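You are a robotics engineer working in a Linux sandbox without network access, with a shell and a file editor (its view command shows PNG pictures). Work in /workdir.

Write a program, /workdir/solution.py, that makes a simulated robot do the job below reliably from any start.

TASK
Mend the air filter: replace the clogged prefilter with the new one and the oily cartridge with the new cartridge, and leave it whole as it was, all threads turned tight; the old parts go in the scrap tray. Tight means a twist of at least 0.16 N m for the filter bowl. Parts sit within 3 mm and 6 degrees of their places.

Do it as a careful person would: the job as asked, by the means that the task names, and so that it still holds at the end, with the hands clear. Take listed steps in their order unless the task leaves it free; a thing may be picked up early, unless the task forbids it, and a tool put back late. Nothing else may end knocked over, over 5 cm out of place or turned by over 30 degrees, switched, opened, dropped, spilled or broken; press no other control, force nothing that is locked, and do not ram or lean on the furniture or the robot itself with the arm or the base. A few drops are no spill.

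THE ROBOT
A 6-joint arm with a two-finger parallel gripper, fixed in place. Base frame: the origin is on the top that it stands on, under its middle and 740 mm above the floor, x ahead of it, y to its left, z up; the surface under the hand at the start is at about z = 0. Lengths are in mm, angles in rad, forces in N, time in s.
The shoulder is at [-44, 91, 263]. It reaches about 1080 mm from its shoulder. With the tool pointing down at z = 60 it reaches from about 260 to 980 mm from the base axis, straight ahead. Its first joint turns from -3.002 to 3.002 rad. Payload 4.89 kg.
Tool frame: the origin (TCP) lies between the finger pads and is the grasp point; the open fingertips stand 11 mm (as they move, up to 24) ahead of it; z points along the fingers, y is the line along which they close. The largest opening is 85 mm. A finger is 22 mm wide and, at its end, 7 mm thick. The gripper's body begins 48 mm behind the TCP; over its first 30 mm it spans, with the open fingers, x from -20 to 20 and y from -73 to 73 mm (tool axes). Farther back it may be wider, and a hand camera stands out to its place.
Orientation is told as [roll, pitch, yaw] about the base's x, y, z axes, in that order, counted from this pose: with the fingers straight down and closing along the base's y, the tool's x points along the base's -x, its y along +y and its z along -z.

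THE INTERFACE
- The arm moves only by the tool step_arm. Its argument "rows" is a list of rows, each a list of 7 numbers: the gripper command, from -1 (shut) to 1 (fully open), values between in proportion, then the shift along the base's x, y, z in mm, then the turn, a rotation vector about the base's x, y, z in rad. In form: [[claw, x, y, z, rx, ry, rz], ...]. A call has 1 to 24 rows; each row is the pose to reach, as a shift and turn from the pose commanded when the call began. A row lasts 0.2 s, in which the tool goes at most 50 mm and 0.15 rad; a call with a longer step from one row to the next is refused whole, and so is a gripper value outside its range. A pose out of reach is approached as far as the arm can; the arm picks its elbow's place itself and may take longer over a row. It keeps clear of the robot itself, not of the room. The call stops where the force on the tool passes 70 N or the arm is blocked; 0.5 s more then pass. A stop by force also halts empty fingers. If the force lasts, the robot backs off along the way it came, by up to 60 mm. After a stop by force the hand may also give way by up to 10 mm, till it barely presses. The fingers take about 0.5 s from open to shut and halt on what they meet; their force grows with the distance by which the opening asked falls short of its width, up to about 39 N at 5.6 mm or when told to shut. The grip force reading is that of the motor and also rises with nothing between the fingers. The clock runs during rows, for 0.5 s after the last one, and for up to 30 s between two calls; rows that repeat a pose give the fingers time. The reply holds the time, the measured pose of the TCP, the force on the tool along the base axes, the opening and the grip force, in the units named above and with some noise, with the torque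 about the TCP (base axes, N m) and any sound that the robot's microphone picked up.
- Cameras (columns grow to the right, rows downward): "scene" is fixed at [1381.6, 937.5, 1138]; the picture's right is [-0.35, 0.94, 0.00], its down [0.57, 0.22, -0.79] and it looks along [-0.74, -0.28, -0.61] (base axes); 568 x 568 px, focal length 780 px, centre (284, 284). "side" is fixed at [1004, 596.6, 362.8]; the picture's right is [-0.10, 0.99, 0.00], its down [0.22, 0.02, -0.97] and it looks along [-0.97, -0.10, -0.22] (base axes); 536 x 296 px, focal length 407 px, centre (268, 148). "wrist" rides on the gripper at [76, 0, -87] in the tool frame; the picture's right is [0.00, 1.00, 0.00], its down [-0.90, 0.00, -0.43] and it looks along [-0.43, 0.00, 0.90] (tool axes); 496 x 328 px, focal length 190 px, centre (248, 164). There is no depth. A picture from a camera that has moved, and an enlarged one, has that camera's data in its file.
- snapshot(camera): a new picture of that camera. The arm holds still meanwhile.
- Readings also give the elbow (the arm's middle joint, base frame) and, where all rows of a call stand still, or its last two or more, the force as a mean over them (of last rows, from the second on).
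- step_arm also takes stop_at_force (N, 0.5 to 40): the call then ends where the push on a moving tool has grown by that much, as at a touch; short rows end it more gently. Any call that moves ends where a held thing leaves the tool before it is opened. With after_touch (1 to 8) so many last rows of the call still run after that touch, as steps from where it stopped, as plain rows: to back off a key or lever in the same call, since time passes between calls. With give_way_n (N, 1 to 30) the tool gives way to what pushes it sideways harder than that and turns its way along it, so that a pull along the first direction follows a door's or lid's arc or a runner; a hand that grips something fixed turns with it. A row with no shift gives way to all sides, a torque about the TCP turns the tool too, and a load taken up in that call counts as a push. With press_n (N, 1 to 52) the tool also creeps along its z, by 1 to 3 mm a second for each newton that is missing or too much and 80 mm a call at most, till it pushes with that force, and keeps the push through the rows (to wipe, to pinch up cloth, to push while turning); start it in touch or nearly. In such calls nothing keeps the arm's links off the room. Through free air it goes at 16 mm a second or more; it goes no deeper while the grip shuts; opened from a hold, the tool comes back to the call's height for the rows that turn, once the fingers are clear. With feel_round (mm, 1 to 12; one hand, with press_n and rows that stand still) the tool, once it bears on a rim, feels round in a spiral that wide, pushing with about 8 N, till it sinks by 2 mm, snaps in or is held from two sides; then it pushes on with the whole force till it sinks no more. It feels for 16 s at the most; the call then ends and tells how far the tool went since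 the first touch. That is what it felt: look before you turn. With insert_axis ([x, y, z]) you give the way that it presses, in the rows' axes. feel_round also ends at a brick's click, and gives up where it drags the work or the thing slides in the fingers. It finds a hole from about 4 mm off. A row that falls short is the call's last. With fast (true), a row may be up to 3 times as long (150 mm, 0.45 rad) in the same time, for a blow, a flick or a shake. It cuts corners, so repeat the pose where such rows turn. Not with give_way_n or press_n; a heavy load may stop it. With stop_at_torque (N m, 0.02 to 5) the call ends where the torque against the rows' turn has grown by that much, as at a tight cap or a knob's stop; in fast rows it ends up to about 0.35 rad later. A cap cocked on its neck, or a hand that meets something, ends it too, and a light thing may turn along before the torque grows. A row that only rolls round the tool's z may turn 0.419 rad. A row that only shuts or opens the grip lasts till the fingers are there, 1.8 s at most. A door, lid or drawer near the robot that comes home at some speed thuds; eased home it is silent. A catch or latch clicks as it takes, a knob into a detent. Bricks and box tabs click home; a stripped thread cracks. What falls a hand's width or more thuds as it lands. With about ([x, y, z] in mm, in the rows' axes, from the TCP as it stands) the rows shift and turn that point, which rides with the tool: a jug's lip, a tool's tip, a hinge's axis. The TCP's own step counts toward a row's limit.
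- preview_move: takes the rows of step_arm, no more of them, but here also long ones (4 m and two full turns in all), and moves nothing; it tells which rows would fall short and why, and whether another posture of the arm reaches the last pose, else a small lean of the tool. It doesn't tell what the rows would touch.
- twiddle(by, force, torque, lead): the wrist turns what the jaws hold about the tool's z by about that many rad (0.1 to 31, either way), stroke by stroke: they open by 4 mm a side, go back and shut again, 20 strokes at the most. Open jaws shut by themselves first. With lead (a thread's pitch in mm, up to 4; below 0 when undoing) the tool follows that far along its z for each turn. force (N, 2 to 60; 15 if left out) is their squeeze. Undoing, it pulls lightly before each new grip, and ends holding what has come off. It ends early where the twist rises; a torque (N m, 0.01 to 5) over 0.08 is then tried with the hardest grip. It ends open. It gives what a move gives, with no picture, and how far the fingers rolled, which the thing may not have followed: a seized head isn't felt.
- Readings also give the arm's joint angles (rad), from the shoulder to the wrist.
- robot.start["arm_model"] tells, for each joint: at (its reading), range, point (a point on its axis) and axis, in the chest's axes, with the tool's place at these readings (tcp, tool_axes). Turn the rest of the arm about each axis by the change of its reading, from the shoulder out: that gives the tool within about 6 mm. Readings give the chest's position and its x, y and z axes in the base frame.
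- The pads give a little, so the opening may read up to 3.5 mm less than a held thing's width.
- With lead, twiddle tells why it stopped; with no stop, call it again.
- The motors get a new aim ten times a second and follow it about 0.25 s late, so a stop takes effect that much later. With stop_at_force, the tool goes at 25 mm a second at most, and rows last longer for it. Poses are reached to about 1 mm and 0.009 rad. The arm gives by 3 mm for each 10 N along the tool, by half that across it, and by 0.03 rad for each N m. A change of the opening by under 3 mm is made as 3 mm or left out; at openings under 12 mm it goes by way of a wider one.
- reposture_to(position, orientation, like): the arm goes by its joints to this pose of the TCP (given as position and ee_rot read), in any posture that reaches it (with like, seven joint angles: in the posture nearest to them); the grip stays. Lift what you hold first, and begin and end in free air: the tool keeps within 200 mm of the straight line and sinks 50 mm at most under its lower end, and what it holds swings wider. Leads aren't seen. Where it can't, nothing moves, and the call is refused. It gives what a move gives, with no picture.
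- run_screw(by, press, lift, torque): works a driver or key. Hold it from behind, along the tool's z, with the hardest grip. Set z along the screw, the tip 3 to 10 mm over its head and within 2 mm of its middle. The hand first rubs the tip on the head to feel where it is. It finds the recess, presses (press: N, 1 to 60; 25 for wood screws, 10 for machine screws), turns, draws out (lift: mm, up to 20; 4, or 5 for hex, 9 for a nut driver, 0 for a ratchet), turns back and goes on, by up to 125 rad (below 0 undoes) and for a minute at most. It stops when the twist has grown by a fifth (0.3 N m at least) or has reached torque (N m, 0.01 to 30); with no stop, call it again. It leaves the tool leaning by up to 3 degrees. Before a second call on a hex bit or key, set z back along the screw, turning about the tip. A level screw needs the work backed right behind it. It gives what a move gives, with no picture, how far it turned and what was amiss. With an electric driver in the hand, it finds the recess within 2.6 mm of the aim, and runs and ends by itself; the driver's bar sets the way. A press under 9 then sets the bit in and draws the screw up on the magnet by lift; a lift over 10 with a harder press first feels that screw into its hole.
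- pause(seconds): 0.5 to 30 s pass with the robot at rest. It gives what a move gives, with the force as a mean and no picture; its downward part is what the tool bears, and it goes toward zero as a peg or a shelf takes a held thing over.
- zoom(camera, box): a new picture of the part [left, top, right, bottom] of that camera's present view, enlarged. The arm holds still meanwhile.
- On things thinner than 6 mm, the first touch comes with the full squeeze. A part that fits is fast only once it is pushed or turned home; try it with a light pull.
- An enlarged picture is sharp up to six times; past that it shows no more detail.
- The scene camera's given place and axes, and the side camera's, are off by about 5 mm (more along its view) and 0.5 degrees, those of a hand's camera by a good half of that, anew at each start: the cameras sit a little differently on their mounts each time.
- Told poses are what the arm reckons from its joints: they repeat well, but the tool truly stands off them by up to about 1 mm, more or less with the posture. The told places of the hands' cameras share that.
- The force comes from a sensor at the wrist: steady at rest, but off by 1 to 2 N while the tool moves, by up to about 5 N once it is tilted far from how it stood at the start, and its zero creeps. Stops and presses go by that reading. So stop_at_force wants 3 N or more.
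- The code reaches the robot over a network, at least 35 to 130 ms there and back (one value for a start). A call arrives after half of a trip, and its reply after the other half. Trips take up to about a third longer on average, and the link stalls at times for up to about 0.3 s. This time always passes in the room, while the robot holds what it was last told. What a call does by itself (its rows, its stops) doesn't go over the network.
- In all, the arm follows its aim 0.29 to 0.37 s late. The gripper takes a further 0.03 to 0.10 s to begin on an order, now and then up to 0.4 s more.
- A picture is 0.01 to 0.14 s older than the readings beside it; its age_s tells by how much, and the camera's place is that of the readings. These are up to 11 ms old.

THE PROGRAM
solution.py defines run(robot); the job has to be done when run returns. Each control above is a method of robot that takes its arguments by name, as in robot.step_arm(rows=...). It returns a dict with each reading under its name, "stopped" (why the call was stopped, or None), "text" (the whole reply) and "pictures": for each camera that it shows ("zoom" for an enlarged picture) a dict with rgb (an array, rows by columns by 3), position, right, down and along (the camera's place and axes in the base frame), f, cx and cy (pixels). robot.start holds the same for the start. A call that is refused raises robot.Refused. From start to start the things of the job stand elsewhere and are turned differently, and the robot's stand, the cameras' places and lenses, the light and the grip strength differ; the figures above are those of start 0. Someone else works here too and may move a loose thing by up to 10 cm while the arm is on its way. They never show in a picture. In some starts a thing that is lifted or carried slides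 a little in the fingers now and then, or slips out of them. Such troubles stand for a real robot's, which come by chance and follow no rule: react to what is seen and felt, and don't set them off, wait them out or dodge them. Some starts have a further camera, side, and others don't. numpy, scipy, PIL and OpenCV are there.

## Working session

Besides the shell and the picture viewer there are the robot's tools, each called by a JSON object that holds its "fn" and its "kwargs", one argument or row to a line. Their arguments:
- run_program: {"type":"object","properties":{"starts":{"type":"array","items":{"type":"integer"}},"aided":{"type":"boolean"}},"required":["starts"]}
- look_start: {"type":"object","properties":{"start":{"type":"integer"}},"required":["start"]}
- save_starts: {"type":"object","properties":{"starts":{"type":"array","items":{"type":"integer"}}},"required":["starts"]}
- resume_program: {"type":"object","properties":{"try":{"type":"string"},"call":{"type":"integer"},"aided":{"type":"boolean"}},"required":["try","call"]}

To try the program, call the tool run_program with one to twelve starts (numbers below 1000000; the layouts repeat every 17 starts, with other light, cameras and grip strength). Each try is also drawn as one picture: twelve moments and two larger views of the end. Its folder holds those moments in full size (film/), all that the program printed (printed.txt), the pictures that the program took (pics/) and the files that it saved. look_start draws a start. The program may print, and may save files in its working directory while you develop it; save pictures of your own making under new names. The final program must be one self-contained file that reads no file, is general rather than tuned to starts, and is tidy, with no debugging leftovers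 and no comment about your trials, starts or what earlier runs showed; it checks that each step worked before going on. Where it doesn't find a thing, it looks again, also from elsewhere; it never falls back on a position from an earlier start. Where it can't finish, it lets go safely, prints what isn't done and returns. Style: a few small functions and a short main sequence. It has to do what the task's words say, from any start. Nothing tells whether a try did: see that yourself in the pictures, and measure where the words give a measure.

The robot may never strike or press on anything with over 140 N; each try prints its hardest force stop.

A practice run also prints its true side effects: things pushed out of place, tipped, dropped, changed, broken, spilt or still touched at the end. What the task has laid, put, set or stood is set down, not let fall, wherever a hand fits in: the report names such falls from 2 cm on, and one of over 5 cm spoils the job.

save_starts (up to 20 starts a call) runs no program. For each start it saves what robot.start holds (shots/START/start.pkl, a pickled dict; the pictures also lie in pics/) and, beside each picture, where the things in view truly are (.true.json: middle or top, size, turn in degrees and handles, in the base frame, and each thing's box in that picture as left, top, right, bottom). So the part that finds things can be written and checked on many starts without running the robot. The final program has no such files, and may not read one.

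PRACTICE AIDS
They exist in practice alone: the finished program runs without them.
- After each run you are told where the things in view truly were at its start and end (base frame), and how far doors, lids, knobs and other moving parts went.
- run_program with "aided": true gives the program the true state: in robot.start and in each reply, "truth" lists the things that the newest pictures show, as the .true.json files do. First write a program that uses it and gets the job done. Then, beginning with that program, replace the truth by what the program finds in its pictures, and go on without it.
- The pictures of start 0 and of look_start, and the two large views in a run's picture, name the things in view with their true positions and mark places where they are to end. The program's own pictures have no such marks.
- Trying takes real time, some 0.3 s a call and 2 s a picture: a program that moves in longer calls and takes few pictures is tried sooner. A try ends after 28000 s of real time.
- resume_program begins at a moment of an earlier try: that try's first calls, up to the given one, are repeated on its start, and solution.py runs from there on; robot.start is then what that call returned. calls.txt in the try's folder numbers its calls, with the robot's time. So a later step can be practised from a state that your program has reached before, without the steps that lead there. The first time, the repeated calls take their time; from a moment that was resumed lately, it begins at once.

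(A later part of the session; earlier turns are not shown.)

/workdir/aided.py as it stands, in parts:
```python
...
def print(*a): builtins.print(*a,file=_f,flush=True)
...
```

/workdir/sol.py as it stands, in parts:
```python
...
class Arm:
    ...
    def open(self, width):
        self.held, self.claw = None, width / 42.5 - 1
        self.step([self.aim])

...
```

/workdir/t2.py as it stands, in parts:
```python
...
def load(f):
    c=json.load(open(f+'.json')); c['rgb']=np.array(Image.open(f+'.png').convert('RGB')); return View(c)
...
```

View /workdir/runs/049_start104/film.png

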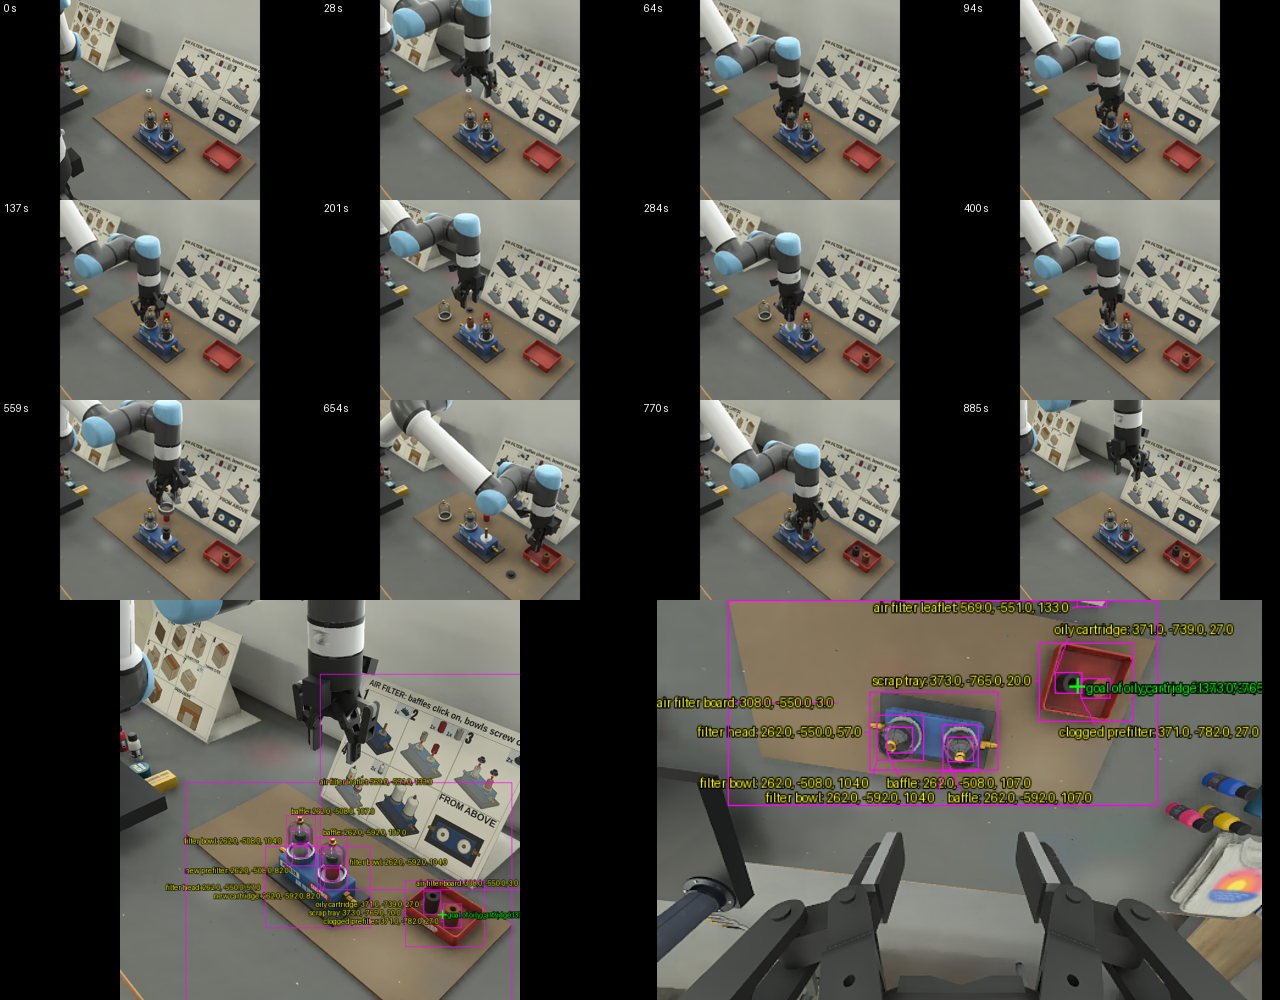

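```bash
cd /workdir; cp dev.py solution.py
```

```text
(no output)
```

{"fn": "run_program", "kwargs": {
  "starts": [104],
  "aided": true
}}

```text
start 104: the program ran to its end; ended at 943 s after 582 calls; force stops 0; side effects: none; picture: runs/050_start104/film.png
truly, at the start (base frame, mm): new prefilter middle [443.0, -296.0, 23.0], turned 140.0 degrees; new cartridge middle [381.0, -477.0, 23.0], turned 18.0 degrees; baffle middle [263.0, -508.0, 107.0], turned -90.0 degrees; filter bowl middle [263.0, -508.0, 104.0], turned -90.0 degrees; baffle middle [263.0, -592.0, 107.0], turned -90.0 degrees; filter bowl middle [263.0, -592.0, 104.0], turned -90.0 degrees; clogged prefilter middle [263.0, -508.0, 82.0], turned -90.0 degrees; oily cartridge middle [263.0, -592.0, 82.0], turned -90.0 degrees; f scrap top [373.0, -765.0, 10.0], turned -90.0 degrees
truly, at the end (base frame, mm): new prefilter middle [262.0, -508.0, 82.0], turned 158.0 degrees; new cartridge middle [261.0, -592.0, 82.0], turned 131.0 degrees; baffle middle [262.0, -508.0, 107.0], turned -90.0 degrees; filter bowl middle [262.0, -508.0, 104.0], turned -173.0 degrees; baffle middle [261.0, -592.0, 107.0], turned -87.0 degrees; filter bowl middle [261.0, -592.0, 104.0], turned -12.0 degrees; clogged prefilter middle [371.0, -783.0, 27.0], turned -90.0 degrees; oily cartridge middle [371.0, -739.0, 27.0], turned 96.0 degrees; f scrap top [373.0, -765.0, 10.0], turned -90.0 degrees; filter head middle [262.0, -550.0, 57.0], turned -90.0 degrees; air filter board middle [308.0, -550.0, 3.0], turned -90.0 degrees; scrap tray middle [373.0, -765.0, 20.0], turned -90.0 degrees; air filter leaflet middle [569.0, -551.0, 133.0], turned -90.0 degrees
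4 Trying again: the arm cannot reach that far.
341 Trying again: the bowl slipped out of the fingers.
356 Trying again: the bowl slipped out of the fingers.
433 Trying again: the new cartridge slipped out of the fingers.
calls 582 t 943.4
```

```bash
cd /workdir; cp sol_v8.py solution.py; f=$(ls -d runs/*_start104 | tail -1); echo $f; grep -B5 -A7 SHORT $f/out.txt | cut -c1-210 | head -45; echo; grep -c SHORT runs/048_*/out.txt
```

```text
runs/050_start104
1 P find_head>guesses_at_head>snapshot
   spot_head 272.8 -568.9 0.0
3 M find_head>measure_block>look_down_on>travel>go 18  t 1.1 [-151.8, -745.6, 291.2] [-0.002, 0.002, 0.002] F [-0.5, 0.1, 0.2] T -0.01 w 85.1 j -2.023   SHORT
4 M find_head>measure_block>look_down_on>travel>go 17  t 1.9 [-151.9, -745.6, 290.8] [0.0, 0.0, 0.002] F [-0.6, 0.0, -0.1] T 0.0 w 85.1 j -2.023   SHORT
4 SAY Trying again: the arm cannot reach that far.
5 P find_head>guesses_at_head>snapshot
   spot_head 273.4 -568.0 0.0
6 V find_head>measure_block>look_down_on>can_reach would fall short: row 1, 2, 3, 4, 5 (row 1: the arm would meet the robot's body; short by 
7 P find_head>measure_block>look_down_on>snapshot
   rectangle [235.4, -574.0, 0.0] [0.0, 1.0, 0.0] [124.0, 108.0]
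8 P find_head>guesses_at_head>snapshot

runs/048_start100/out.txt:0
runs/048_start57/out.txt:0
runs/048_start90/out.txt:0
runs/048_start91/out.txt:0
runs/048_start92/out.txt:0
runs/048_start93/out.txt:0
runs/048_start94/out.txt:0
runs/048_start95/out.txt:0
runs/048_start96/out.txt:0
runs/048_start97/out.txt:0
runs/048_start98/out.txt:0
runs/048_start99/out.txt:0
```

```bash
cd /workdir; awk '$1+0<=45' runs/050_start104/out.txt | head -60 | cut -c1-230 | sed 's/find_head>//'; echo; for f in runs/0{36,48}_*/out.txt; do grep -m1 " M " $f | cut -c1-10 | tr '\n' ' '; done; python - <<'E'
import pickle,glob,numpy as np
for f in sorted(glob.glob('/workdir/shots/*/start.pkl'),key=lambda f:int(f.split('/')[-2])):
    s=pickle.load(open(f,'rb')); print(f.split('/')[-2],s['position'],s['ee_rot'][2],np.round(s['joint angles'],2).tolist())
E
```

```text
1 P guesses_at_head>snapshot
   spot_head 272.8 -568.9 0.0
3 M measure_block>look_down_on>travel>go 18  t 1.1 [-151.8, -745.6, 291.2] [-0.002, 0.002, 0.002] F [-0.5, 0.1, 0.2] T -0.01 w 85.1 j -2.023   SHORT
4 M measure_block>look_down_on>travel>go 17  t 1.9 [-151.9, -745.6, 290.8] [0.0, 0.0, 0.002] F [-0.6, 0.0, -0.1] T 0.0 w 85.1 j -2.023   SHORT
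4 SAY Trying again: the arm cannot reach that far.
5 P guesses_at_head>snapshot
   spot_head 273.4 -568.0 0.0
6 V measure_block>look_down_on>can_reach would fall short: row 1, 2, 3, 4, 5 (row 1: the arm would meet the robot's body; short by 
7 P measure_block>look_down_on>snapshot
   rectangle [235.4, -574.0, 0.0] [0.0, 1.0, 0.0] [124.0, 108.0]
8 P guesses_at_head>snapshot
   spot_head 261.5 -573.2 0.0
9 V measure_block>look_down_on>can_reach would fall short: row 1, 2, 3, 4, 5 (row 1: the arm would meet the robot's body; short by 
10 P measure_block>look_down_on>snapshot
   rectangle [235.5, -574.2, 0.0] [0.0, 1.0, 0.0] [122.0, 108.0]
11 P guesses_at_head>snapshot
   spot_head 288.6 -569.9 0.0
12 V measure_block>look_down_on>can_reach would fall short: row 1, 2, 3, 4, 5 (row 1: the arm would meet the robot's body; short by 
13 P measure_block>look_down_on>snapshot
   rectangle [234.5, -575.3, 0.0] [0.0, 1.0, 0.0] [123.5, 106.6]
15 M guesses_at_head>look_down_on>travel>go 13  t 6.0 [221.2, -715.4, 340.0] [0.0, 0.002, 0.403] F [-0.7, -0.1, 0.1] T -0.01 w 85.1 j -1.936   
16 P guesses_at_head>look_down_on>snapshot
17 P guesses_at_head>snapshot
   spot_head 274.3 -567.8 0.0
19 M measure_block>look_down_on>travel>go 9  t 8.7 [344.2, -538.1, 340.3] [0.0, 0.002, 0.403] F [-0.4, 0.0, 0.4] T 0.0 w 85.1 j -1.709   
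20 P measure_block>look_down_on>snapshot
   rectangle [261.3, -550.8, 0.0] [0.0, 1.0, 0.0] [150.0, 62.0]
22 M measure_block>look_down_on>travel>go 4  t 10.3 [331.6, -521.4, 340.2] [0.0, 0.002, 0.403] F [0.0, -0.2, 0.3] T 0.01 w 85.1 j -1.723   
23 P measure_block>look_down_on>snapshot
   rectangle [261.3, -550.8, 0.0] [0.0, 1.0, 0.0] [152.0, 64.0]
24 M travel>go 20  t 15.0 [277.4, -544.4, 278.5] [0.0, 0.0, -2.325] F [0.1, 0.1, 0.1] T 0.01 w 85.1 j 0.902   
25 M travel>go 9  t 17.5 [261.3, -550.8, 260.3] [0.0, 0.001, -3.138] F [-0.3, 0.1, 0.0] T 0.02 w 85.1 j 1.688   
27 M travel>go 5  t 19.2 [261.4, -550.8, 190.6] [0.0, 0.001, -3.138] F [-0.1, 0.1, 0.2] T 0.02 w 85.1 j 1.688   
29 M travel>go 15  t 22.9 [261.6, -550.8, 189.7] [0.002, 0.002, -1.578] F [-0.2, -0.1, 0.4] T 0.02 w 85.1 j 0.126   
31 M travel>go 5  t 24.7 [261.4, -550.9, 259.8] [0.001, 0.0, -1.569] F [0.0, 0.1, -0.4] T -0.02 w 85.1 j 0.117   
33 M travel>go 15  t 28.4 [261.3, -551.0, 259.4] [0.0, -0.007, -0.004] F [-0.4, 0.0, 0.0] T 0.0 w 85.1 j -1.45   
35 M travel>go 5  t 30.1 [261.6, -551.1, 190.2] [-0.004, 0.0, -0.003] F [-0.2, 0.2, 0.5] T 0.02 w 85.1 j -1.447   
   fit_mount [-0.511, -2.08, 5.368, 0.003, -0.001, -0.0] [[262.972, -592.369, 0.0], [262.641, -508.399, 0.0]] 0.062
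38 M look_down_on>travel>go 8  t 33.0 [338.7, -550.3, 339.9] [-0.004, 0.0, -0.003] F [0.1, 0.1, 0.1] T -0.01 w 85.1 j -1.316   
39 P look_down_on>snapshot
41 M look_round>survey>overviews>look_down_on>travel>go 4  t 34.6 [338.6, -550.3, 339.9] [-0.004, 0.0, -0.003] F [-0.1, 0.1, 0.3] T 0.0 w 85.1 j -1.318   
42 P look_round>survey>overviews>look_down_on>snapshot
44 M look_round>survey>overviews>look_down_on>travel>go 20  t 39.5 [206.7, -550.4, 340.0] [0.005, 0.003, -2.732] F [-0.1, 0.4, 0.0] T 0.0 w 85.1 j 1.182   
45 M look_round>survey>overviews>look_down_on>travel>go 6  t 41.4 [186.9, -550.3, 339.8] [0.0, -0.002, -3.138] F [0.0, -0.2, 0.2] T 0.0 w 85.1 j 1.555   
   rectangle [306.8, -551.4, 0.0] [0.0, 1.0, 0.0] [618.0, 280.0]
   rectangle [370.8, -760.4, 0.0] [0.0, 1.0, 0.0] [116.0, 92.0]
   rectangle [306.8, -551.4, 0.0] [0.0, 1.0, 0.0] [618.0, 280.0]
   rectangle [370.8, -760.4, 0.0] [0.0, 1.0, 0.0] [116.0, 92.0]

3 M find_h 3 M find_h 3 M find_h 3 M find_h 3 M find_h 3 M find_h 3 M find_h 3 M find_h 3 M find_h 3 M find_h 3 M find_h 3 M find_h 3 M find_h 3 M find_h 3 M find_h 3 M find_h 3 M find_h 3 M find_h 3 M find_h 3 M find_h 3 M find_h 3 M find_h 3 M find_h 3 M find_h 0 [234.0, 404.4, 342.1] 0.0 [0.85, -0.14, 0.0, 1.97, 1.83, 1.57, 0.85]
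1 [-58.3, 630.2, 282.3] 0.0 [1.55, 0.38, 0.0, 1.54, 1.92, 1.57, 1.54]
2 [80.8, -515.7, 294.5] 0.004 [-1.79, 0.09, 0.0, 1.88, 1.96, 1.57, -1.8]
3 [84.8, 566.8, 296.1] 0.0 [1.29, 0.2, 0.0, 1.74, 1.94, 1.57, 1.29]
4 [200.2, 398.4, 329.2] 0.0 [0.91, -0.18, 0.0, 2.03, 1.86, 1.57, 0.91]
5 [327.4, 378.0, 355.1] 0.002 [0.66, -0.09, 0.0, 1.89, 1.8, 1.57, 0.66]
6 [394.5, -388.5, 346.9] 0.002 [-1.12, 0.04, 0.0, 1.79, 1.83, 1.57, -1.13]
7 [478.6, -370.9, 323.9] -0.002 [-0.97, 0.16, 0.0, 1.71, 1.87, 1.57, -0.96]
8 [52.0, 478.0, 332.6] -0.005 [1.3, -0.04, 0.0, 1.9, 1.86, 1.57, 1.31]
9 [378.7, -232.8, 376.0] 0.002 [-0.98, -0.28, 0.0, 1.99, 1.71, 1.57, -0.98]
10 [498.1, -397.3, 320.0] 0.0 [-0.96, 0.24, 0.0, 1.63, 1.87, 1.57, -0.96]
11 [20.1, -605.5, 272.6] 0.0 [-1.86, 0.31, 0.0, 1.66, 1.97, 1.57, -1.86]
12 [73.3, 473.2, 293.1] 0.0 [1.25, -0.02, 0.0, 1.99, 1.97, 1.57, 1.26]
13 [532.5, -347.9, 365.1] 0.0 [-0.87, 0.2, 0.0, 1.55, 1.76, 1.57, -0.87]
14 [-189.8, 489.9, 342.7] -0.002 [1.8, 0.13, 0.0, 1.7, 1.83, 1.57, 1.8]
15 [236.7, 474.1, 291.8] 0.0 [0.95, 0.06, 0.0, 1.91, 1.97, 1.57, 0.95]
16 [383.1, 293.9, 345.5] 0.002 [0.43, -0.15, 0.0, 1.97, 1.82, 1.57, 0.42]
```

{"fn": "save_starts", "kwargs": {
  "starts": [104]
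}}

```text
shots/104: start.pkl, pics/000_scene.true.json, pics/000_wrist.true.json, pics/000_side.true.json
```

```bash
cd /workdir; cmp solution.py runs/049_start101/solution.py && echo "solution.py is the file of the 12 unaided tries"; python -c "import ast;ast.parse(open('solution.py').read())"
```

```text
solution.py is the file of the 12 unaided tries
```

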